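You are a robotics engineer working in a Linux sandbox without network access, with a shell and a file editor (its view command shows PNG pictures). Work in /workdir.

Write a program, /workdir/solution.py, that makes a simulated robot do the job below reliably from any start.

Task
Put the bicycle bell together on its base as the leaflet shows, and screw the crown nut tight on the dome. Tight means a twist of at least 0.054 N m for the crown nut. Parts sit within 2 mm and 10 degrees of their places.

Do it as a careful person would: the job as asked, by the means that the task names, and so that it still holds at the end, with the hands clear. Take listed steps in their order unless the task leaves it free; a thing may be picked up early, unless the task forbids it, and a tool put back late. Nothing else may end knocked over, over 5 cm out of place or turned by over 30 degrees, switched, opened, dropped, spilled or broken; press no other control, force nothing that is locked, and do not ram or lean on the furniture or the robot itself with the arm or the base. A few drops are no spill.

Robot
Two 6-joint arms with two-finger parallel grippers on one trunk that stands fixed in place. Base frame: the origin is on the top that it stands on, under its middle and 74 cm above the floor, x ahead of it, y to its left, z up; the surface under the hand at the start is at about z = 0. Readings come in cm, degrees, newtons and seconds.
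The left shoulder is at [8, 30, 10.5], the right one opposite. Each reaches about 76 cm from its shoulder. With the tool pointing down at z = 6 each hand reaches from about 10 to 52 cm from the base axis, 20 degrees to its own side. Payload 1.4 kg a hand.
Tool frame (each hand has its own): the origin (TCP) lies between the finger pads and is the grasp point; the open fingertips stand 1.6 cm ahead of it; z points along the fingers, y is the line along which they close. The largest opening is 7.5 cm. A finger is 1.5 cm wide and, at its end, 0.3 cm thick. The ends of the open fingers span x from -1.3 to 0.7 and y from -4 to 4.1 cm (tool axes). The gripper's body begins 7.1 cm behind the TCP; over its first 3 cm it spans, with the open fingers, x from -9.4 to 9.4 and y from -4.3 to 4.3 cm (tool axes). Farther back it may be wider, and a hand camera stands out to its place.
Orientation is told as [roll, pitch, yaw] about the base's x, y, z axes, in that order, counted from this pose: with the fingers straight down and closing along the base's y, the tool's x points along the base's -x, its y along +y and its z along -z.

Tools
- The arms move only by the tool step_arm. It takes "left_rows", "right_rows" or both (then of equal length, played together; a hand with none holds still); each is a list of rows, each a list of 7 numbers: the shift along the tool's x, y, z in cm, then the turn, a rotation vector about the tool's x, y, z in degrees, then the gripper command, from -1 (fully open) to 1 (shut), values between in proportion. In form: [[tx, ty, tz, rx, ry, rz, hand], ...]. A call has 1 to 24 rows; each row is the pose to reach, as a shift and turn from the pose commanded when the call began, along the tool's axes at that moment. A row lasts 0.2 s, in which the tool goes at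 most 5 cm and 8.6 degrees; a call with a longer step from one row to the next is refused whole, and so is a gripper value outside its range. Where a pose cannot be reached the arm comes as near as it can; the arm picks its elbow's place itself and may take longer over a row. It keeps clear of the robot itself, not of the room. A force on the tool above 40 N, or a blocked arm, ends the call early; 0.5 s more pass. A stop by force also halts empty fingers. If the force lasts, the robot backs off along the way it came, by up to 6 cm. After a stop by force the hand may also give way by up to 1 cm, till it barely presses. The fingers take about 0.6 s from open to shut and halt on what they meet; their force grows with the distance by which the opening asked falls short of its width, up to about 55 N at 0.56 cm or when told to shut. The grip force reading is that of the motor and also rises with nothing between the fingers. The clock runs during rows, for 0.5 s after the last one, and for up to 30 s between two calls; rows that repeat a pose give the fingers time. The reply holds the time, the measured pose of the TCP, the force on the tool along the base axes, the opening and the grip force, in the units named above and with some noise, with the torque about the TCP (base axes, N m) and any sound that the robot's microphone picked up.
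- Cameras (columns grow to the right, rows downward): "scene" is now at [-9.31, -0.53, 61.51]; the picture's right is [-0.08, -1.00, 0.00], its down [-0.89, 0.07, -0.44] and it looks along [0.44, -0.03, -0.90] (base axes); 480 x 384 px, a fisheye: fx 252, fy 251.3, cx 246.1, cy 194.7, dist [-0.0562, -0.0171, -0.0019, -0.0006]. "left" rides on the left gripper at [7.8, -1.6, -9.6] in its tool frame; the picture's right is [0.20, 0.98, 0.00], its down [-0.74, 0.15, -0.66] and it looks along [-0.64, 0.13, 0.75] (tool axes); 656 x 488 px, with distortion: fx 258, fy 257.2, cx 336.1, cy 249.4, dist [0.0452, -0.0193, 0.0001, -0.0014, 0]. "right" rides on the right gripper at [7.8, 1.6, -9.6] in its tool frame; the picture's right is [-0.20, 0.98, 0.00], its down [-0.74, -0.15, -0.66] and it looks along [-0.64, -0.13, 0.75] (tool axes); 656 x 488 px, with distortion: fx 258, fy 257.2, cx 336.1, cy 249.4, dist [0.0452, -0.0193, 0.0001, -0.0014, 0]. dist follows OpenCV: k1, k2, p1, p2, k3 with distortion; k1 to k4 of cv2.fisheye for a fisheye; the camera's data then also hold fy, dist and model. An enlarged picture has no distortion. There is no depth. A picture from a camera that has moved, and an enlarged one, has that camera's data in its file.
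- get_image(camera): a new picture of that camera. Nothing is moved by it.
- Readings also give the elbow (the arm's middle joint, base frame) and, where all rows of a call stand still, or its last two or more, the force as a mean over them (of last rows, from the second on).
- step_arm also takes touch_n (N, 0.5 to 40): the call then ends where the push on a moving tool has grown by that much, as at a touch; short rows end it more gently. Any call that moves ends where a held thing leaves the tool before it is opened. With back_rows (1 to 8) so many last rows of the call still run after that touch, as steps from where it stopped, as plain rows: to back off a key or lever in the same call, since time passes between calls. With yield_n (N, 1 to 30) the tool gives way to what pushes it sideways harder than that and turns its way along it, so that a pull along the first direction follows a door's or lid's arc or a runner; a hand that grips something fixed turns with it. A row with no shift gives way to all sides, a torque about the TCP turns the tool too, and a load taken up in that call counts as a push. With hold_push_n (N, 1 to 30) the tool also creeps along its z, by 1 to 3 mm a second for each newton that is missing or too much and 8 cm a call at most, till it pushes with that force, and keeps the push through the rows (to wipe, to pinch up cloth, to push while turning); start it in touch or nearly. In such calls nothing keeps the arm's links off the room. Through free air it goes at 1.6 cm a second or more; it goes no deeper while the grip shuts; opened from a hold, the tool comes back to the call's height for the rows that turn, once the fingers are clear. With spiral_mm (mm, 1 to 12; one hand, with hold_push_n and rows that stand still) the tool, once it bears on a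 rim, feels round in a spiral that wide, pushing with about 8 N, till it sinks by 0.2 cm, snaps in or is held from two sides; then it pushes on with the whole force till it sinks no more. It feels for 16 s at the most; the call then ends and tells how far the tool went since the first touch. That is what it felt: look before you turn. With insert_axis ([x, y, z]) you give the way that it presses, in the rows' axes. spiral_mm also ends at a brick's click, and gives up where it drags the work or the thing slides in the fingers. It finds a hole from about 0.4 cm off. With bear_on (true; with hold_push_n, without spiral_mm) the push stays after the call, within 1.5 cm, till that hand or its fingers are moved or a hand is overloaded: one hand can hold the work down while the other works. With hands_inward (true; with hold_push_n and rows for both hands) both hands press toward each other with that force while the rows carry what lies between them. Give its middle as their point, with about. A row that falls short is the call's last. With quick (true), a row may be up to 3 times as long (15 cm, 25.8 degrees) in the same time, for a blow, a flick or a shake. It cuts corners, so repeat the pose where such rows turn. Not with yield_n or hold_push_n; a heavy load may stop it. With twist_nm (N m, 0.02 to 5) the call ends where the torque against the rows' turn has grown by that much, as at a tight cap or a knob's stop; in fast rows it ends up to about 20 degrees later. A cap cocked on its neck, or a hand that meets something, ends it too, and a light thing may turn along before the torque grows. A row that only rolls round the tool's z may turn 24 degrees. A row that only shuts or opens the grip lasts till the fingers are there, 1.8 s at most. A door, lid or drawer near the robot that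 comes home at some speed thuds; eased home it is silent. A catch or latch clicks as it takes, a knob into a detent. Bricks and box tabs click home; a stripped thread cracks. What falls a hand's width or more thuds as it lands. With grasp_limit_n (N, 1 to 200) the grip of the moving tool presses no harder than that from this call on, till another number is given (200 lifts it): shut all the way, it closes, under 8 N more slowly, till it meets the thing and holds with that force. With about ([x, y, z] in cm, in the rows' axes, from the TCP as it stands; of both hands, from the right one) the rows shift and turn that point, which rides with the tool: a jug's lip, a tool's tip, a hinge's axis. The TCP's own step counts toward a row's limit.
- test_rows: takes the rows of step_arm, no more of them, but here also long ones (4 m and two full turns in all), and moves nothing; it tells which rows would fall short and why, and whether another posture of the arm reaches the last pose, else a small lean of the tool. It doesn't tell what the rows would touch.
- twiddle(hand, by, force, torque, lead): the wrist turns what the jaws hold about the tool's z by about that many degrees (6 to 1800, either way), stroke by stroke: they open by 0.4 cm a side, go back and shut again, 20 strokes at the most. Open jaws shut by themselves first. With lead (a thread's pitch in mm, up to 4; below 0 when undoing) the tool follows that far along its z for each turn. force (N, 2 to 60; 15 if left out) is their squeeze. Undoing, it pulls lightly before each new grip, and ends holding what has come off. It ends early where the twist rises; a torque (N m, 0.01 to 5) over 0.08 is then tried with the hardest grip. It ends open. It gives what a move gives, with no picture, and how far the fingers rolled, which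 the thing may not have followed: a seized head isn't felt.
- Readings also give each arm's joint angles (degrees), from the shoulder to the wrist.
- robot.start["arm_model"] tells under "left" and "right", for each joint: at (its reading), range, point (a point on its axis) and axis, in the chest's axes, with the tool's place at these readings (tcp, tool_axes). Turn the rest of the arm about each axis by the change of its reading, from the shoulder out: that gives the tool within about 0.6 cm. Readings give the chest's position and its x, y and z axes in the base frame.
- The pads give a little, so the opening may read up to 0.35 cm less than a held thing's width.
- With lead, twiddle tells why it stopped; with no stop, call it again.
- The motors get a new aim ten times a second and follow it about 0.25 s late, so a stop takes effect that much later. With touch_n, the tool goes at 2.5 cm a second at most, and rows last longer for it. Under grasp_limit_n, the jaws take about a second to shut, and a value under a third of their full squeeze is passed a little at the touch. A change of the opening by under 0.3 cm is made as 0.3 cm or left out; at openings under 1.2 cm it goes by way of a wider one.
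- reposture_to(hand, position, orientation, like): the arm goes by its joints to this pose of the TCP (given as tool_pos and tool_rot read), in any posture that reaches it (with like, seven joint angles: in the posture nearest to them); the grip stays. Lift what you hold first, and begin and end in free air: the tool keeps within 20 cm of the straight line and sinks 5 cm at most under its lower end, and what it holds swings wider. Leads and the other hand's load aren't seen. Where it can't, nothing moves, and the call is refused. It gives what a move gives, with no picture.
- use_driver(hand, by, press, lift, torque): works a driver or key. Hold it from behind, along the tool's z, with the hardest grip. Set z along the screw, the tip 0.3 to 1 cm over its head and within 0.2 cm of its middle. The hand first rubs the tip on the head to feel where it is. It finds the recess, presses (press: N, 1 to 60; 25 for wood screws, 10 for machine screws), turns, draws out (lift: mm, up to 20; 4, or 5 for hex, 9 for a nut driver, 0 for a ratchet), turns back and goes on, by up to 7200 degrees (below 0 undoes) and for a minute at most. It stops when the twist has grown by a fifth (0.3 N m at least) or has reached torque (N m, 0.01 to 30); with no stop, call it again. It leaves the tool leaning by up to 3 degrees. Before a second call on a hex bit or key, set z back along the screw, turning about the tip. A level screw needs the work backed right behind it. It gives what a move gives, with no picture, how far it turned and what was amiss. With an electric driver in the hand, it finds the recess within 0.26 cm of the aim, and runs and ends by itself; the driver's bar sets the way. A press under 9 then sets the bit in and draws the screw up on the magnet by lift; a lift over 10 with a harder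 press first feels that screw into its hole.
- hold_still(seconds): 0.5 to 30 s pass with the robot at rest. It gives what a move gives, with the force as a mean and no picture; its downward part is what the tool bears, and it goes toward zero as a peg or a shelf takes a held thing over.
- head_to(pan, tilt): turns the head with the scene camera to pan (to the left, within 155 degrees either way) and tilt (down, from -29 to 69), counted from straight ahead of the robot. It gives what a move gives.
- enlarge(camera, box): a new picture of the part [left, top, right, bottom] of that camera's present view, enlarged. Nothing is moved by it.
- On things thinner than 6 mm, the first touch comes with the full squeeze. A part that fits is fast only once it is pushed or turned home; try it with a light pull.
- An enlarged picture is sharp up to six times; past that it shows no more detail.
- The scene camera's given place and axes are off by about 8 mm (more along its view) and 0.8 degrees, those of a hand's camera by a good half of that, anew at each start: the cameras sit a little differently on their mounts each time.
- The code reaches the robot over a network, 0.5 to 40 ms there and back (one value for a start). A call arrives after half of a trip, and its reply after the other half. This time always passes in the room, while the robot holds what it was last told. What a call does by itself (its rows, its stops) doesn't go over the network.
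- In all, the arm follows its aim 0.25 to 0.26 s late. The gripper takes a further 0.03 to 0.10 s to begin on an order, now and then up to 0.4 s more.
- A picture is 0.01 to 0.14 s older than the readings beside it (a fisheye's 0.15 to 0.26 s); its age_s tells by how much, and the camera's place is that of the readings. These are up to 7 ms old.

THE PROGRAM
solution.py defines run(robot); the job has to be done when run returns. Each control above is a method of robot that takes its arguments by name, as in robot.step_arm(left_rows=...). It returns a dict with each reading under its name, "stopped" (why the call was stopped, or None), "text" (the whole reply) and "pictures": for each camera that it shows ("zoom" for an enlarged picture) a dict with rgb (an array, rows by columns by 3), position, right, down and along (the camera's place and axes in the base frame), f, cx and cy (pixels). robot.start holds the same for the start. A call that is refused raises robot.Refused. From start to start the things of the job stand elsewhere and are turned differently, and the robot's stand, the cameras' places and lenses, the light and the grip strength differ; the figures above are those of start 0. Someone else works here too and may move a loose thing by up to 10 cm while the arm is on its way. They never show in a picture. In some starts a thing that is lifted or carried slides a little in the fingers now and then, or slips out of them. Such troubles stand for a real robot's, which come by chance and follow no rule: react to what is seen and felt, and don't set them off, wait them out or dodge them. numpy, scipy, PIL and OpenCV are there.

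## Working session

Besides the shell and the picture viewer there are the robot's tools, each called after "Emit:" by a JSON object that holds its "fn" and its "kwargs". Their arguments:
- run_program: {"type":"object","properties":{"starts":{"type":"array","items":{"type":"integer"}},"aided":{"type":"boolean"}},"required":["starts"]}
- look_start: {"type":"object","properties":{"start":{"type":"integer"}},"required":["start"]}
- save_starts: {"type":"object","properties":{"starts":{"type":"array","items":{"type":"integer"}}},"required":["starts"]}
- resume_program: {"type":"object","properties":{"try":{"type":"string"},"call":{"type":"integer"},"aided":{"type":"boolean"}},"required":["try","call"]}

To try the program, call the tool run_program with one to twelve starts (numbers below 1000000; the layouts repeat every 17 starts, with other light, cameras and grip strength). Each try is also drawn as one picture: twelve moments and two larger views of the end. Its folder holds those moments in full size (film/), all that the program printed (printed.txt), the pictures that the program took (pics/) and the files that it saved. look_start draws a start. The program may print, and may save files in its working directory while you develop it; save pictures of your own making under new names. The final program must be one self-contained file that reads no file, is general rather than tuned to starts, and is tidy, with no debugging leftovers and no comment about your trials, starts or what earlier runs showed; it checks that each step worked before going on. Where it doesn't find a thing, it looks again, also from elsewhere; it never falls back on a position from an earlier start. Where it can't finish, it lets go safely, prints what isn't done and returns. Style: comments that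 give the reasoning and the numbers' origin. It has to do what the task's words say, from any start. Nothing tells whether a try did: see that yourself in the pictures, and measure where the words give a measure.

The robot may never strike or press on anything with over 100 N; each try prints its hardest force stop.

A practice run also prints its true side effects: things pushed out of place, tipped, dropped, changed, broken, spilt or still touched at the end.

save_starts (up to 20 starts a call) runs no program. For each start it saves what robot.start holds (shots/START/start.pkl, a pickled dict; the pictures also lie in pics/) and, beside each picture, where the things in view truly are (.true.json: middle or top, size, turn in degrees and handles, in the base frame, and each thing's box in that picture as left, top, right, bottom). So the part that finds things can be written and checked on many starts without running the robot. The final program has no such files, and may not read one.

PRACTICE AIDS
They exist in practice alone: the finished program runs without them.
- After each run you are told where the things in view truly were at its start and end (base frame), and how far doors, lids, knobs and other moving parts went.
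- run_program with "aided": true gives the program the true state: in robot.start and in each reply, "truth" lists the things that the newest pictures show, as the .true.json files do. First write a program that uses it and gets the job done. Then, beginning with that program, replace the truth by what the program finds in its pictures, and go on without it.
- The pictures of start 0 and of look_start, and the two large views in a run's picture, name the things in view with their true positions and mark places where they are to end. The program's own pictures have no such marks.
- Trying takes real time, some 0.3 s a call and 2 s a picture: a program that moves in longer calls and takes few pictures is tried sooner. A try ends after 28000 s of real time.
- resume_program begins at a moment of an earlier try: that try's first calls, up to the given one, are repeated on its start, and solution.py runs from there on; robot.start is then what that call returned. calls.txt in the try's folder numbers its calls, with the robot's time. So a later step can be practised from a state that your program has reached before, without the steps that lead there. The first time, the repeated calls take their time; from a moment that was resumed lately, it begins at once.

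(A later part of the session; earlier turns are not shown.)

```bash
cd /workdir; cat src/60_job.py
```

```text
# ----------------------------------------------------------------------------------------------
# The job.
# ----------------------------------------------------------------------------------------------

class Job(Workplace):
    def __init__(self, robot):
        super().__init__(robot)
        self.hold = None  # the part that is in a hand
        self.tried = {part: [] for part in self.parts}  # the ways in which each part has been gone for
        self.stirred = False  # whether a loose part has been in the cup since the fitted ones were last seen
        self.twist_felt = None  # on the nut, once it is tight
        self.mishaps = (Trouble, robot.Refused)

    def seat_of(self, part):
        """Where the part belongs, given how those before it lie."""
        lever, spring, gear, link, rotor, ring, other_ring, dome, nut = self.parts
        if part is spring:
            hook = apply(inv(self.bell) @ self.places[lever], np.r_[LEVER_HOOK, 0])[:2]
            return self.bell @ level(*(hook + SPRING_PIN) / 2, 0.255, bearing(SPRING_PIN - hook))
        if part in (ring, other_ring):
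            yaw = 90 + wrap(yaw_of(inv(self.bell) @ self.places[rotor]) - 90, 180)
            return self.bell @ level(0, 0, ROTOR_DECK, yaw) @ level(RING_PIN if part is ring else -RING_PIN, 0, 0)
        return self.bell @ {lever: level(*LEVER_PIN, 0), gear: level(*GEAR_PIN, 0),
                            link: level(*(LEVER_PIN + GEAR_PIN) / 2, 0.6, bearing(GEAR_PIN - LEVER_PIN)),
                            rotor: level(0, 0, 0, 90), dome: level(0, 0, DOME_SEAT), nut: level(0, 0, NUT_SEAT)}[part]

    def misses(self, part, T):
        """From each of the part's holes to where it belongs."""
        return apply(part.like(self.seat_of(part), T), part.holes) - apply(T, part.holes)

    def seated(self, part, T):
        """The task allows 2 mm and 10 degrees; a little is kept in hand for the errors of measuring."""
        seat = part.like(self.seat_of(part), T)
        return norm(apply(T, part.dots) - apply(seat, part.dots), axis=1).max() < 0.17 and norm(offset(seat, T)[3:]) < 7

    def engaged(self, part, T):
        """Whether the pins are in the part's holes."""
        miss = self.misses(part, T)
        return norm(miss[:, :2], axis=1).max() < 0.15 and -miss[:, 2].min() < part.rise - 0.07 and tilt_of(T) < 12 + part.roll

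    # ---- taking and leaving

    def examine(self, arm, part, T, radius):
        """The part's pose, within `radius` of T, as the hand that is about to take it sees it."""
        middle = apply(T, part.middle)
        if self.in_cup(middle):
            fit = self.watch(arm, part, T, min(radius, 0.3))
        else:
            self.orient(arm)
            picture, screens = arm.look(middle, 0.6 * part.size + radius), self.screens(middle, part)

            def fitted(turns, give):
                guesses = [swung(T, middle, turn) for turn in turns]
                return search([picture], part.solid, guesses, flat(radius), (radius, radius, 0.3, give, give, 3), screens)[0]

            leans = norm(lean_of(part, T)) > 3
            fit = fitted(np.outer((0, -4, 4) if radius > 1 else (0,), UP), 2.0 if leans else 0.1)
            if leans or fit.support < 0.7:
                other = fitted(at_height(np.r_[circle(6, n=6), circle(12, n=6)], 0), 5.0)
                fit = other if other.support > fit.support + 0.03 else fit
            note("part", part.name, fit, T, [picture], part.solid, screens)
            # What the part rests on tells its distance to about 1 mm; its size in a clear picture tells it better.
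            slide = (self.room.grounded(part, fit.T, picture.camera[:3, 3]) - fit.T)[:3, 3]
            note("   slide", slide)
            fit.T = shifted(fit.T, slide * np.interp(fit.support, (0.6, 0.75), (0.5, 0.2)) * (norm(slide) < 0.5))
        if fit.support < 0.5:
            raise Trouble(f"the {part.name} isn't where it was seen")
        return part.like(fit.T, T)

    def reach_for(self, hold, height, above=0.0):
        """Brings the open fingers around the part, from that height, looking after each step.

        With `above`, the fingertips are lined up so far over their place, and then feel for the floor.
        """
        arm, part = hold.arm, hold.part
        for step in range(7):
            goal, tolerance = shifted(hold.tool, (height + above) * UP), 0.04 + 0.1 * height
            arm.settle(goal, TIP * UP, tolerance)
            blocked = arm.pressing and (apply(arm.tool, TIP * UP) - apply(goal, TIP * UP))[2] > tolerance
            arm.ease()
            hold.found_at(self.examine(arm, part, hold.start, 0.6))
            self.set_place(part, hold.start)
            miss = apply(hold.tool, TIP * UP) + above * UP - apply(arm.tool, TIP * UP)
            note("   miss", miss, blocked, above)
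            if blocked and miss[2] < -0.25:
                break
            if height == 0 and norm(miss * (1, 1, not (blocked or above))) < 0.09 + 0.02 * step:
                if above:
                    arm.nudge((min(miss[2], 0) - 0.55) * UP, pace=0.3)
                    note("   touch", apply(arm.tool, TIP * UP) - apply(hold.tool, TIP * UP), arm.reading[:3, 3] - arm.aim[:3, 3], arm.force)
                    arm.ease()
                return
            if norm(miss[:2]) < 0.2:
                height = 0.0
        raise Trouble(f"the fingers don't get around the {part.name}")

    def way_in(self, picks):
        """The best hold with which the part goes straight from where it lies to its seat, or None."""
        part = picks.part
        # The nut has to be held along its axis, to be turned by the wrist.
        usable = part.grips[:, 2, 2] < -0.999 if part is self.parts[-1] else True
        return picks.for_goal(shifted(self.seat_of(part), part.drop * UP), part.rise - part.drop + 0.3, usable)

    def choose(self, part, T):
        """The best hold for the part. Only where there is no other may the fingers come close to things, or brush them."""
        for play, slack in ((TAKE_PLAY, 0.0), (0.4, 0.0), (0.16, 0.04), (0.16, 0.25)):
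            picks = Picks(self.room, self.arms, part, T, play, slack)
            for way in self.tried[part]:
                picks.shun(*way)
            hold = self.way_in(picks) or picks.for_turning()
            if hold:
                note("PLAN", part.name, hold, slack)
                return hold
        raise Stuck(f"no hand can take the {part.name} as it lies")

    def approach(self, part, T):
        """Brings a hand to 3 cm above its hold on the part, and gives that hold."""
        middle = apply(T, part.middle)
        here = [norm(tool[:3, 3] - middle) < 1.5 + part.size / 2 and not shunned for _, tool, shunned in self.tried[part]]
        if sum(here) >= 4 and not self.in_cup(middle):
            raise Stuck(f"four tries haven't got the {part.name} away from where it lies")
        for _ in range(4):
            hold = self.choose(part, T)
            arm = hold.arm
            try:
                self.park(self.other(arm))
                arm.open_to(hold.width + hold.play)
                self.travel(arm, within_reach(arm, shifted(hold.tool, 3 * UP)))
                reached = not arm.shortfall([arm.aim_for(hold.tool)])
            except NoWay:
                reached = False
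            self.tried[part].append((arm, hold.tool, not reached))
            if reached:
                return hold
        raise Stuck(f"no hand gets to the {part.name}")

    def drag(self, part, T):
        """Draws a part out of a tight spot. The fingertips, pressed on it with some 6 N, grip better than the table does."""
        for arm, tool, shift in islice(drags(self.room, self.arms, part, T), 3):
            try:
                self.park(self.other(arm))
                arm.grasp(CARRY_FORCE)
                self.travel(arm, within_reach(arm, shifted(tool, 2 * UP)))
            except NoWay:
                continue
            note("DRAG", part.name, arm.side, tool[:3, 3], shift)
            for height in (1.2, 0.4):
                self.orient(arm)
                arm.settle(shifted(tool, height * UP), TIP * UP, 0.05)
            arm.nudge(-0.9 * UP, pace=0.3)
            arm.nudge(shift, pace=0.4)
            self.set_place(part, shifted(T, shift))
            self.withdraw(arm)
            arm.open_to(RELEASE_PLAY)
            return
        raise Trouble(f"the {part.name} can't be drawn clear")

    def take(self, hold):
        arm, part = hold.arm, hold.part
        if self.in_cup(hold.start[:3, 3]):
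            self.stand_by(self.other(arm), apply(hold.start, part.dots[::9]), hold.tool, part)
        to_floor = self.room.headroom(hold.tool[None], hold.width + hold.play)[0] < 0.1
        hold.found_at(self.examine(arm, part, hold.start, 1.5))
        self.reach_for(hold, 1.0, 0.15 * to_floor)
        planned, hold.held = hold.held, inv(arm.tool) @ hold.start
        # The fingers bring the part to their middle as they shut.
        hold.held[1, 3] += (apply(planned, part.middle) - apply(hold.held, part.middle))[1] + hold.aside
        arm.grasp(CARRY_FORCE)
        note("grasped", arm.width, hold.width, offset(planned, inv(arm.tool) @ hold.start))
        if not hold.firm:
            raise Trouble(f"the fingers missed the {part.name}")
        self.hold = hold

    def withdraw(self, arm):
        """Lifts the hand straight up: by 1.5 cm, and near the base until what it holds is above the post."""
        low = apply(arm.tool, TIP * UP)
        if self.hold and self.hold.arm is arm:
            low[2] = min(low[2], apply(self.hold.place, self.hold.part.dots)[:, 2].min())
        rise = max(1.5, self.bell[2, 3] + POST_TOP + 0.6 - low[2] if self.in_cup(low) else 0.0)
        arm.play(arm.path([within_reach(arm, shifted(arm.tool, h * UP)) for h in np.linspace(0, rise, 4)[1:]], pace=0.8))

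    def let_go(self):
        hold, self.hold = self.hold, None
        self.set_place(hold.part, hold.place)
        hold.arm.open_to(hold.width + RELEASE_PLAY)
        self.withdraw(hold.arm)

    def lay_down(self):
        """Lays the held part on a free spot, if possible so that it can go in from there; else back where it was."""
        hold = self.hold
        arm, part = hold.arm, hold.part
        self.park(self.other(arm))
        tools = put_downs(self.room, hold)

        def handy(tool):
            T = tool @ hold.held
            return tilt_of(T) < 26 and self.way_in(Picks(self.room, self.arms, part, swung(T, T[:3, 3], lean_of(part, T))))

        for tool in (*islice(filter(handy, tools[:12]), 2), *tools[:12:3], shifted(hold.tool, 0.1 * UP)):
            try:
                self.travel(arm, within_reach(arm, shifted(tool, 1.5 * UP)), hold)
            except NoWay:
                continue
            note("lay down", part.name, tool[:3, 3], tilt_of(tool @ hold.held))
            arm.settle(tool, TIP * UP, 0.1, pace=0.5)
            if norm((tool - hold.tool)[:3, 3]) > 2:
                self.tried[part].clear()
            self.let_go()
            return
        raise Trouble(f"there is no place to lay the {part.name} down")

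    # ---- putting a part in

    def check_hold(self, first=False):
        """Measures anew how the part sits in the fingers; tells how far its holes are from where they belong."""
        hold = self.hold
        arm, part = hold.arm, hold.part
        if not hold.firm:
            raise Trouble(f"the {part.name} has slipped")
        fit = self.watch(arm, part, hold.place, *((0.4, 3.0) if first else (0.2, 0.0)))
        if first or fit.support < 0.62:
            # It may have slid in the fingers.
            fit = fit.unless(self.watch(arm, part, hold.place, 1.0, 28.0, fit.pictures))
        if first and fit.support < 0.62:
            # Or it has rolled over as the fingers shut.
            fit = fit.unless(self.watch(arm, part, hold.place, 0.6, 120.0, fit.pictures))
        if fit.support < 0.42:
            raise Trouble(f"the {part.name} isn't in the fingers as it was")
        note("   at", self.misses(part, fit.T).mean(0), tilt_of(fit.T), "in hand", offset(hold.place, fit.T), "lag", arm.reading[:3, 3] - arm.aim[:3, 3], arm.force, arm.width)
        hold.held = inv(arm.tool) @ fit.T
        return self.misses(part, fit.T)

    def best_seat(self):
        """The pose at its seat that suits the part as it is now held, and how far above that it is let go; or None."""
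        hold = self.hold
        arm, part = hold.arm, hold.part
        seat = part.like(self.seat_of(part), hold.place)
        yaws = range(-45, 46, 15) if part.round and not self.engaged(part, hold.place) else [0]
        rolls = np.unique(np.linspace(-part.roll, part.roll, 5))
        seats = np.array([seat @ pose(turn=(roll, 0, yaw)) for roll, yaw in product(rolls, yaws)])
        costs = np.array([0.05 * norm(offset(hold.place, T)[3:]) + 0.08 * tilt_of(T) for T in seats])
        # Let go with the pins 0.2 cm into its holes, it still slides home.
        drops = np.arange(part.drop, max(part.rise - 0.2, part.drop + 0.01), 0.12)
        for slack in (0.03, 0.15):
            merits = np.array([rate_tools(self.room, arm, part, shifted(seats, drop * UP) @ inv(hold.held),
                                          np.full(len(seats), hold.width), RELEASE_PLAY, part.rise - drop + 0.3,
                                          MOST_LEAN + 10, slack) - costs - 1.5 * drop for drop in drops])
            if merits.max() > -np.inf:
                i, k = np.unravel_index(merits.argmax(), merits.shape)
                note("best seat", slack, drops[i], offset(seat, seats[k])[3:], norm(offset(hold.place, seats[k])[3:]))
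                return seats[k], drops[i]
        return None

    def line_up(self, seat, miss):
        """Brings the part's holes to just above the pins; it comes down only while it is on course."""
        hold = self.hold
        arm, part = hold.arm, hold.part
        ready = part.rise + 0.12 + 0.006 * tilt_of(seat)
        for step in range(10):
            height, aside = -miss[:, 2].mean(), norm(miss[:, :2], axis=1).max()
            if height < ready + 0.2 and aside < 0.04 + 0.006 * step and angle_between(hold.place[:3, 2], seat[:3, 2]) < 2:
                break
            height = max(ready, height - (1.8 if aside < 0.3 else 0.0))
            tool = shifted(seat, height * UP) @ inv(hold.held)
            arm.settle(tool, apply(hold.held, part.holes.mean(0)), 0.025 + 0.1 * (height - ready))
            miss = self.check_hold()
        return miss

    def lower(self, seat, miss, height):
        """Lowers the part to that height above its seat, rubbing it round if it sticks. Tells how far off it ends."""
        hold = self.hold
        for radius in (0, 0, 0.1, 0.17):
            turn = rotvec(hold.part.like(seat, hold.place) @ inv(hold.place))
            hold.arm.nudge(miss.mean(0) + height * UP, turn * (norm(turn) > 1.2), apply(hold.place, hold.part.holes.mean(0)), pace=0.3)
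            if radius:
                aim = hold.arm.aim
                hold.arm.play([shifted(aim, np.r_[step, 0]) for step in circle(radius, n=9, span=(0, 360))] + [aim] * 2)
            miss = self.check_hold()
            if -miss[:, 2].min() < height + 0.1:
                break
        return miss

    def insert(self):
        """Brings the held part onto its pins, and down them as far as the fingers have room."""
        hold = self.hold
        arm, part = hold.arm, hold.part
        if not self.engaged(part, hold.place):
            self.withdraw(arm)
            over = shifted(hold.goal, (self.bell[2, 3] + POST_TOP + 0.6 - hold.goal[2, 3]) * UP)
            self.travel(arm, within_reach(arm, over @ inv(hold.held)), hold)
            targets = apply(shifted(hold.goal, part.rise * UP), part.dots[::9])
            self.stand_by(self.other(arm), targets, hold.goal @ inv(hold.held), part)
        miss = self.check_hold(first=True)
        for _ in range(4):
            if self.engaged(part, hold.place):
                break
            seat, drop = self.best_seat() or (None, None)
            if seat is None:
                raise Trouble(f"the {part.name} can't go in as it is held")
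            miss = self.lower(seat, self.line_up(seat, miss), max(drop, part.rise - 0.3))
        if not self.engaged(part, hold.place):
            raise Trouble(f"the {part.name} doesn't go on")
        seat, drop = self.best_seat() or (None, None)
        while seat is not None and part is not self.parts[-1]:
            height = max(drop, -miss[:, 2].mean() - 0.6)
            miss = self.lower(seat, miss, min(height, -miss[:, 2].mean()))
            if height == drop or -miss[:, 2].min() > height + 0.1:
                break

    def confirm(self, arm, part):
        """Checks that the part sits as it should, and that those before it still do."""
        seat = part.like(self.seat_of(part), self.places[part])
        fit = self.watch(arm, part, seat, 0.35, 4.0)
        if fit.support < 0.6:
            fit = fit.unless(self.watch(arm, part, seat, 1.0, 21.0, fit.pictures))
        self.set_place(part, fit.T)
        note("FINAL", part.name, offset(seat, fit.T), fit.support)
        if fit.support < 0.45 or not self.seated(part, fit.T):
            raise Trouble(f"the {part.name} doesn't sit in its place")
        self.fitted.append(part)
        self.stirred = False
        # The dome hides the others.
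        if part not in self.parts[-2:]:
            self.recheck(arm, self.fitted[:-1], fit.pictures)

    def recheck(self, arm, parts, pictures):
        """Strikes those of the parts off the list that the pictures no longer show in their places."""
        for part in parts:
            T = self.places[part]
            fit = self.watch(arm, part, T, 0.15, 5.0, pictures)
            if not self.seated(part, fit.T):
                # The height of a half-hidden part is ill told, so a fit off its seat has to be clearly the better one.
                fit = refine(pictures, part.solid, T, (0.03, 0.03, 0.01, 0.3, 0.3, 1), self.screens(T[:3, 3], part),
                             reaches=(5, 3), count=250).unless(fit)
            # Too little may show to tell. Where enough does, a part in its place has 0.65 and more of its edges borne out.
            if fit.count > 150 and fit.support > 0.65:
                self.set_place(part, fit.T)
                note("EARLIER", part.name, offset(part.like(self.seat_of(part), fit.T), fit.T), fit.support)
            if fit.count > 150 and fit.support < 0.35 or not self.seated(part, self.places[part]):
                note("UNSEATED", part.name)
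                self.fitted.remove(part)

    def look_over(self):
        """Checks the fitted parts, which a loose one may have knocked or drawn off their pins."""
        arm, fit = self.revisit(self.fitted[-1])
        self.recheck(arm, list(self.fitted), fit.pictures)

    # ---- the nut

    def twist(self, arm):
        """The torque against a turn that tightens, as a mean of five readings."""
        twists = []
        for _ in range(5):
            arm.read(self.robot.hold_still(seconds=0.5))
            twists.append(arm.twist)
        return np.mean(twists)

    def reach_for_nut(self, hold, height):
        """Centres the open fingers on the nut, which stands that far above its seat."""
        arm, nut = hold.arm, hold.part
        hold.held = pose((0.06, 0, TIP + 0.25), FINGERS_DOWN)
        start = nut.like(shifted(self.seat_of(nut), height * UP), hold.place)
        # All joints take part in a roll. The hand rolls back until they have 3 degrees to spare over the next 50.
        starts = start @ np.array([level(0, 0, 0, yaw) for yaw in range(-50, 91, 5)])
        leeway = np.minimum(arm.leeway(arm.angles_for(shifted(starts @ inv(hold.held), 0.3 * UP))), 3.0)
        hold.start = starts[max(range(10, len(starts)), key=lambda k: leeway[k - 10:k + 1].min())]
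        self.reach_for(hold, 0.0)

    def run_down(self, hold):
        """Spins the nut down its thread of 0.7 mm pitch, two turns at a time, until it bears on the dome."""
        arm, nut = hold.arm, hold.part
        height, idle = -self.misses(nut, hold.place)[0, 2], 0
        # Unless it rests on the thread from the first stroke on, it may fall off when the fingers open.
        for _ in range(3):
            if height > nut.drop:
                arm.nudge((nut.drop - 0.08 - height) * UP, pace=0.3)
                height = -self.check_hold()[0, 2]
        while idle < 3:
            reply = self.robot.twiddle(hand=arm.side, by=720, force=25, torque=0.08, lead=0.7)
            self.hold = None  # From the first stroke on it sits on the post.
            arm.read(reply)
            # The hand may creep up between the strokes, until the fingers shut above the nut.
            arm.aim, bears = arm.reading, reply["stopped"] and arm.width > 1
            arm.open_to(hold.width + TAKE_PLAY)
            fit = self.watch(arm, nut, shifted(self.seat_of(nut), max(height - 0.1, 0) * UP), 0.3, 4.0)
            before, height = height, -self.misses(nut, fit.T)[0, 2]
            note("twiddled", reply["text"][reply["text"].find("fingers rolled"):].replace("\n", "; "), "height", height, arm.angles[5], arm.width)
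            if fit.support < 0.5 or not self.engaged(nut, fit.T):
                raise Trouble("the nut doesn't take the thread")
            if height < 0.06 and bears:
                return
            idle = idle + 1 if height > before - 0.03 else 0
            self.reach_for_nut(hold, height)
        if height > 0.1:
            raise Trouble("the nut doesn't go further down")

    def wrench(self, hold, wanted):
        """Takes the nut anew with the full squeeze and turns it on, by 39 degrees at the most, until the wrist feels
        that twist. Gives the twist that it felt last."""
        arm = hold.arm
        self.reach_for_nut(hold, 0.0)
        # The wrist's own friction is felt with the fingers still open.
        arm.glide(arm.aim @ pose(turn=6 * UP))
        friction = self.twist(arm)
        arm.grasp(FULL_FORCE)
        if not hold.firm:
            raise Trouble("the fingers missed the nut")
        for _ in range(13):
            arm.glide(arm.aim @ pose(turn=3 * UP), pace=1.0)
            twist = self.twist(arm) - friction
            note("twist", wanted, twist, friction, arm.angles[5], arm.width)
            if twist >= wanted:
                break
        arm.open_to(hold.width + TAKE_PLAY)
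        return twist

    def tighten(self, hold):
        """Turns the nut on until two grips running feel clearly more than the 0.054 N m that are asked for.

        Its last 150 degrees may go stiffly, at up to 0.08 N m. Then it stops within a degree, and the fingers
        slip over its knurls at 0.1 N m and more. Once the stiff stretch must be past, a weaker grip will do.
        """
        tight = False
        for wanted in (0.1,) * 6 + (0.09, 0.085, 0.08, 0.075, 0.07, 0.07):
            twist = self.wrench(hold, wanted)
            if tight and twist >= wanted:
                return twist
            tight = twist >= wanted
        raise Trouble("the nut doesn't come tight")

    # ---- all of it

    def fit(self, part):
        """One attempt to bring the part to its seat, or at least to where it can go in from."""
        self.review()
        T = self.locate(part)
        if self.in_cup(T[:3, 3]):
            self.stirred = True
        elif self.stirred and self.fitted and part is not self.parts[-1]:
            self.stirred = False
            self.look_over()
            return
        if self.seated(part, T) and (part is not self.parts[-1] or self.twist_felt):
            self.fitted.append(part)
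            return
        try:
            hold = self.approach(part, T)
        except Stuck as trouble:
            self.tried[part].clear()
            if self.engaged(part, T):
                raise
            print(f"As {trouble}, it is drawn aside.")
            self.drag(part, T)
            return
        self.take(hold)
        if hold.goal is None:
            self.withdraw(hold.arm)
            self.lay_down()
            return
        self.insert()
        if part is self.parts[-1]:
            self.run_down(hold)
            self.twist_felt = self.tighten(hold)
            print(f"The crown nut is tight: the wrist felt {self.twist_felt:.2f} N m.")
            self.withdraw(hold.arm)
        else:
            self.let_go()
        self.confirm(hold.arm, part)

    def recover(self):
        """Frees the hands after a mishap: a part that is still held is laid down, and the hands rise."""
        hold = self.hold
        if hold:
            # If the part has slipped out, the fingers now shut on nothing.
            hold.arm.grasp(CARRY_FORCE)
            hold.width = hold.arm.width + 0.1
            if hold.width < 0.2:
                self.hold, self.falls[hold.part] = None, apply(hold.place, hold.part.middle)
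                self.stirred |= self.in_cup(self.falls[hold.part])
                self.forget(hold.part)
            elif self.engaged(hold.part, hold.place):
                self.let_go()
            else:
                self.withdraw(hold.arm)
                self.lay_down()
        for arm in self.arms:
            if arm.opening == 0:
                arm.open_to(arm.width + RELEASE_PLAY)
            if arm.tool[2, 3] < self.bell[2, 3] + POST_TOP + 2.5:
                self.withdraw(arm)

    def persist(self, step):
        """Tries a step up to three times; tells whether it worked."""
        for _ in range(3):
            try:
                step()
                return True
            except self.mishaps as trouble:
                print(f"Then: {trouble}.")
        return False

    def assemble(self):
        patience = dict.fromkeys(self.parts, 10.0)
        while len(self.fitted) < len(self.parts):
            part = next(part for part in self.parts if part not in self.fitted)
            if patience[part] <= 0:
                raise Trouble(f"the {part.name} can't be put in")
            try:
                patience[part] -= 0.5
                self.fit(part)
            except self.mishaps as trouble:
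                print(f"At the {part.name}: {trouble}.")
                note("TROUBLE", part.name, trouble)
                # A search of the whole table is made twice at the most.
                patience[part] -= 4.5 if isinstance(trouble, Lost) else 0.5
                if not self.persist(self.recover) and self.hold:
                    raise Trouble(f"the {part.name} can't be laid down") from None

    def finish(self):
        """Leaves the hands empty and clear of the bell, as far as they get."""
        self.persist(self.recover)
        for arm in self.arms:
            self.persist(partial(self.park, arm))


def run(robot):
    job = Job(robot)
    try:
        job.survey()
        job.assemble()
        print("The bell is put together.")
    except job.mishaps as trouble:
        missing = ", ".join(part.name for part in job.parts if part not in job.fitted)
        print(f"Not done, as {trouble}. Not in place: {missing}.")
    finally:
        # Until the leaflet has been found, the hands haven't moved.
        if job.leaflet is not None:
            job.finish()
```

```bash
cd /workdir; sed -n 150,310p src/58_place.py
```

```text
        tools = tools[angle_between(point - (tools @ arm.mount)[:, :3, 3], -UP) < 78]
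        angles = arm.angles_for(tools)
        tools, angles = (values[arm.leeway(angles) > 2.5] for values in (tools, angles))
        if not len(tools):
            return []
        gaps = self.room.clearance(arm, angles)
        gaps[np.abs(arm.chain.forward(angles)[1][..., 1]).max(1) > ELBOW_ROOM + 2] = 0
        found = []
        for camera, posture, gap in zip((tools @ arm.mount)[gaps > 1.5], angles[gaps > 1.5], gaps[gaps > 1.5]):
            ray = point - camera[:3, 3]
            novelty = min([60.0] + [angle_between(ray, other) for other in shunned])
            merit = 3 * in_sight(camera, targets, screens).mean() + 0.1 * min(gap, 4) + 0.015 * novelty - 0.04 * norm(ray)
            # Steep views show most; the hand should look in from its own side, and not move further than it must.
            merit += -0.01 * angle_between(ray, -UP) - 0.3 * arm.outward * unit(ray)[1] - 0.002 * norm(posture - arm.angles)
            found.append((merit, posture, ray))
        return found

    def go_and_look(self, options):
        """Takes up the best of the viewpoints, given as (merit, joint angles, direction, arm), that has a free way."""
        for _, posture, ray, arm in sorted(options, key=lambda option: -option[0])[:6]:
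            try:
                arm.opening = 7.5
                self.travel(arm, posture)
                return arm, ray
            except NoWay:
                continue
        raise NoWay("no hand finds a place to look from")

    # ---- the base, and what the arms learn from it

    def find_base(self):
        """The base's pose as the head sees it, and the picture; its blue plinth is about 8 cm across."""
        wide, screens, best = self.head.overview(), self.arm_screens(), Fit(None)
        for _, pixel in patches(wide, BLUE, 8.0, screens)[:8]:
            x, y, _ = wide.ground(pixel, 3.0)
            # The base bears out some 3/4 of its edges; the leaflet's drawings of it, up to 1/2.
            picture = self.head.look((x, y, 3.0), 14) if best.support < 0.68 else None
            if picture is not None:
                guesses = [level(x, y, -TABLE_TOP, yaw) for yaw in range(-90, 91, 10)]
                fit = search([picture], BASE, guesses, flat(5), (2, 2, 1, 0.8, 0.8, 5), screens, rough=True)[0]
                note("find base", "", fit, guesses[9], [picture], BASE, screens)
                fit.pictures, best = [picture], max(best, fit, key=lambda fit: fit.support)
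        if best.support < 0.58:
            raise Trouble("the bell's base isn't to be seen")
        return best.T, best.pictures[0]

    def find_origin(self):
        """Where the head sees the foot of its own mast. The camera's errors put that up to 3 cm from the origin."""
        picture = self.head.look(4 * UP, 9)
        fit = search([picture], MAST, [np.eye(4)], flat(4), (2, 2, 0.7, 0.01, 0.01, 0.01))[0] if picture else Fit(None)
        note("origin", fit.support, picture and fit.T[:3, 3])
        return fit.T[:3, 3] * (1, 1, 0) if fit.support > 0.6 else np.zeros(3)

    def find_kit(self):
        """Finds base, board and leaflet. Base and board stand level on the table, which corrects the camera's pose."""
        base, close = self.find_base()
        wide, screens = self.head.overview(), self.arm_screens() + BASE.at(base)
        guesses = [base @ level(0, 0, 0, yaw) for yaw in range(-30, 31, 5)]
        board = search([wide], BOARD, guesses, flat(8), (2, 2, 0.3, 0.3, 0.3, 3), screens)[0]
        if board.support < 0.55:
            raise Trouble("the board isn't to be seen")
        both = refine([close, wide], BASE + BOARD.at(inv(base) @ board.T), base, (2, 2, 1, 0.8, 0.8, 1))
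        note("board", board.support, both, base, [wide], BOARD, screens)
        bell = level(*both.T[:2, 3], -TABLE_TOP, yaw_of(both.T))
        self.head.camera = bell @ inv(both.T) @ self.head.camera
        origin = self.find_origin()
        self.set_bell(shifted(bell, -origin))
        wide.camera = close.camera = self.head.camera = shifted(self.head.camera, -origin)
        self.set_board(refine([close, wide], BOARD, self.bell @ inv(base) @ board.T, (1, 1, 1, 1, 1, 2), screens).T)
        self.head.cast = colour_cast(close, self.room.board)

        # The leaflet stands somewhere behind the board and about faces the robot.
        guesses = [level(self.bell[0, 3] + 20, self.bell[1, 3], 0, yaw) for yaw in range(-30, 31, 4)]
        guesses = [shifted(T, (dx, dy, 0)) for T in guesses for dx in (-6, 6) for dy in (-10, 10)]
        fit = search([wide], LEAFLET, guesses, np.diag((6, 10, 0))[:2], (3, 3, 0.2, 0.3, 1, 3), screens, tries=6)[0]
        note("leaflet", "", fit, guesses[0], [wide], LEAFLET, screens)
        if fit.support < 0.65:
            raise Trouble("the leaflet, which the hands must keep clear of, isn't to be seen")
        self.leaflet = fit.T
        self.room.clouds["leaflet"] = apply(fit.T, LEAFLET.dots(1.0))

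    def find_fingers(self, arm):
        """Learns where the camera sits on the hand, from the fingers in its picture."""
        arm.open_to(4.9)
        tool = arm.tool
        picture = arm.look(apply(tool, 0.6 * UP), 3.6)
        axes = picture.camera[:3, :3].T
        guesses = [shifted(tool, axes[2] * depth) for depth in (0, -0.6, 0.6, -1.2, 1.2)]
        fit = search([picture], fingers(arm.width), guesses, 1.5 * axes[:2], (0.5, 0.5, 0.5, 0.4, 0.15, 0.4))[0]
        note("fingers", arm.side, fit, tool, [picture], fingers(arm.width), None)
        if fit.support > 0.55:
            arm.mount = inv(fit.T) @ picture.camera
        return fit.support > 0.55

    def sight(self, arm, height=0.5, span=3.6, unsure=False, broad=False):
        """A picture of the base whose camera is placed by the base in it; the arm learns from it."""
        picture = arm.look(apply(self.bell, height * UP), span)
        landmark, screens, fit = self.landmark(False), self.loose_screens(self.bell[:3, 3], self.fitted), Fit(self.bell)
        if broad:
            # The dome leaves too few of the base's edges to search by, so the arm has to be near the truth already.
            self.orient(arm)
            picture.camera, landmark = arm.tool @ arm.mount, self.landmark(True)
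            fit = refine([picture], landmark, self.bell, (0.2, 0.2, 0.2, 0.4, 0.4, 0.4), screens, reaches=(12, 6, 3))
            if fit.support < 0.7:
                # Turning the nut makes the base creep round on the board by a few degrees.
                fit = fit.unless(refine([picture], self.landmark(False), fit.T, (0.3, 0.3, 0.2, 0.4, 0.4, 2), screens,
                                        reaches=(20, 12, 6, 3)))
        elif not unsure:
            fit = search([picture], landmark, [self.bell], flat(0.5), (0.3, 0.3, 0.3, 0.5, 0.5, 0.5), screens, tries=1)[0]
        # Readings may be 10 degrees and 5 cm off at first; once learnt, the joints' play leaves 1.5 cm.
        for lean, radius in ((0, 1.5), (4, 4.5), (8, 6.0))[:3 if unsure else 1]:
            if fit.support < 0.65:
                fit = fit.unless(search_around(picture, landmark, self.bell, lean, radius, screens))
        note("base", arm.side, fit, self.bell, [picture], landmark, screens, arm)
        if fit.support < 0.58:
            raise Trouble(f"the {arm.side} camera doesn't find the base where it was")
        arm.learn(self.bell, fit)
        picture.camera = self.bell @ inv(fit.T) @ picture.camera
        return picture

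    def orient(self, arm):
        """Lets the arm learn from whatever its camera sees of board and base, wherever it is."""
        picture, T = arm.wide_view(), pose(apply(arm.tool, TIP * UP))
        landmark = (self.landmark(True).at(self.bell) + LEAFLET.at(self.leaflet).mute()).at(inv(T))
        screens = self.loose_screens(T[:3, 3], self.fitted, np.inf) + PALM.at(arm.tool) + self.other(arm).solid()
        fit = refine([picture], landmark, T, (0.3, 0.3, 0.3, 0.6, 0.6, 0.6), screens, reaches=(10, 5, 3), count=300)
        miss = offset(T, fit.T)
        note("orient", arm.side, fit, T)
        # The arm is seldom off by half as much as this; a fit that is has taken one edge for another.
        if fit.support > 0.7 and fit.count > 80 and norm(miss[:3]) < 0.6 and norm(miss[3:]) < 1.4:
            # The board's edges are a little rounded, which limits what they can tell.
            fit.covariance += np.diag(np.square([0.02, 0.02, 0.02, 0.06, 0.06, 0.06]))
            arm.learn(T, fit)

    def calibrate(self, arm):
        """Looks at the base from several sides, which shows what the arm's readings get wrong."""
        views = []
        for x, y, z, yaw, pitch in ((-4, 12, 17, -45, -20), (-9, 4, 16, 0, -15), (0, 10, 16, -90, -15), (-4, 5, 14, -30, -5),
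                                    (-6, 8, 17, -20, -20), (-2, 14, 15, -70, -15)):
            T = hand_pose(self.bell[:3, 3] * (1, 1, 0) + (x, arm.outward * y, z), arm.outward * yaw, pitch)
            try:
                posture = within_reach(arm, T)
                if self.room.clearance(arm, posture[None])[0] < 1.0:
                    continue
                self.travel(arm, posture)
                arm.cast = colour_cast(self.sight(arm, -1.0, 7.0, unsure=True), self.room.board)
                views.append(arm.wide_view())
            except Trouble:
                continue
            if len(views) == 4:
                break
        if len(views) < 2:
            raise Trouble(f"the {arm.side} camera doesn't find the base")
        # The hand's camera tells more finely than the head's where the board lies.
        screens = self.all_screens() + fingers(arm.width).at(arm.tool)
        self.set_board(refine(views, BOARD, self.room.board, (0.1, 0.1, 0.001, 0.001, 0.001, 0.3), screens, reaches=(5, 3)).T)
        self.park(arm)

    def survey(self):
        for pan, tilt in ((0, 55), (20, 50), (-20, 50), (0, 45)):
            try:
```

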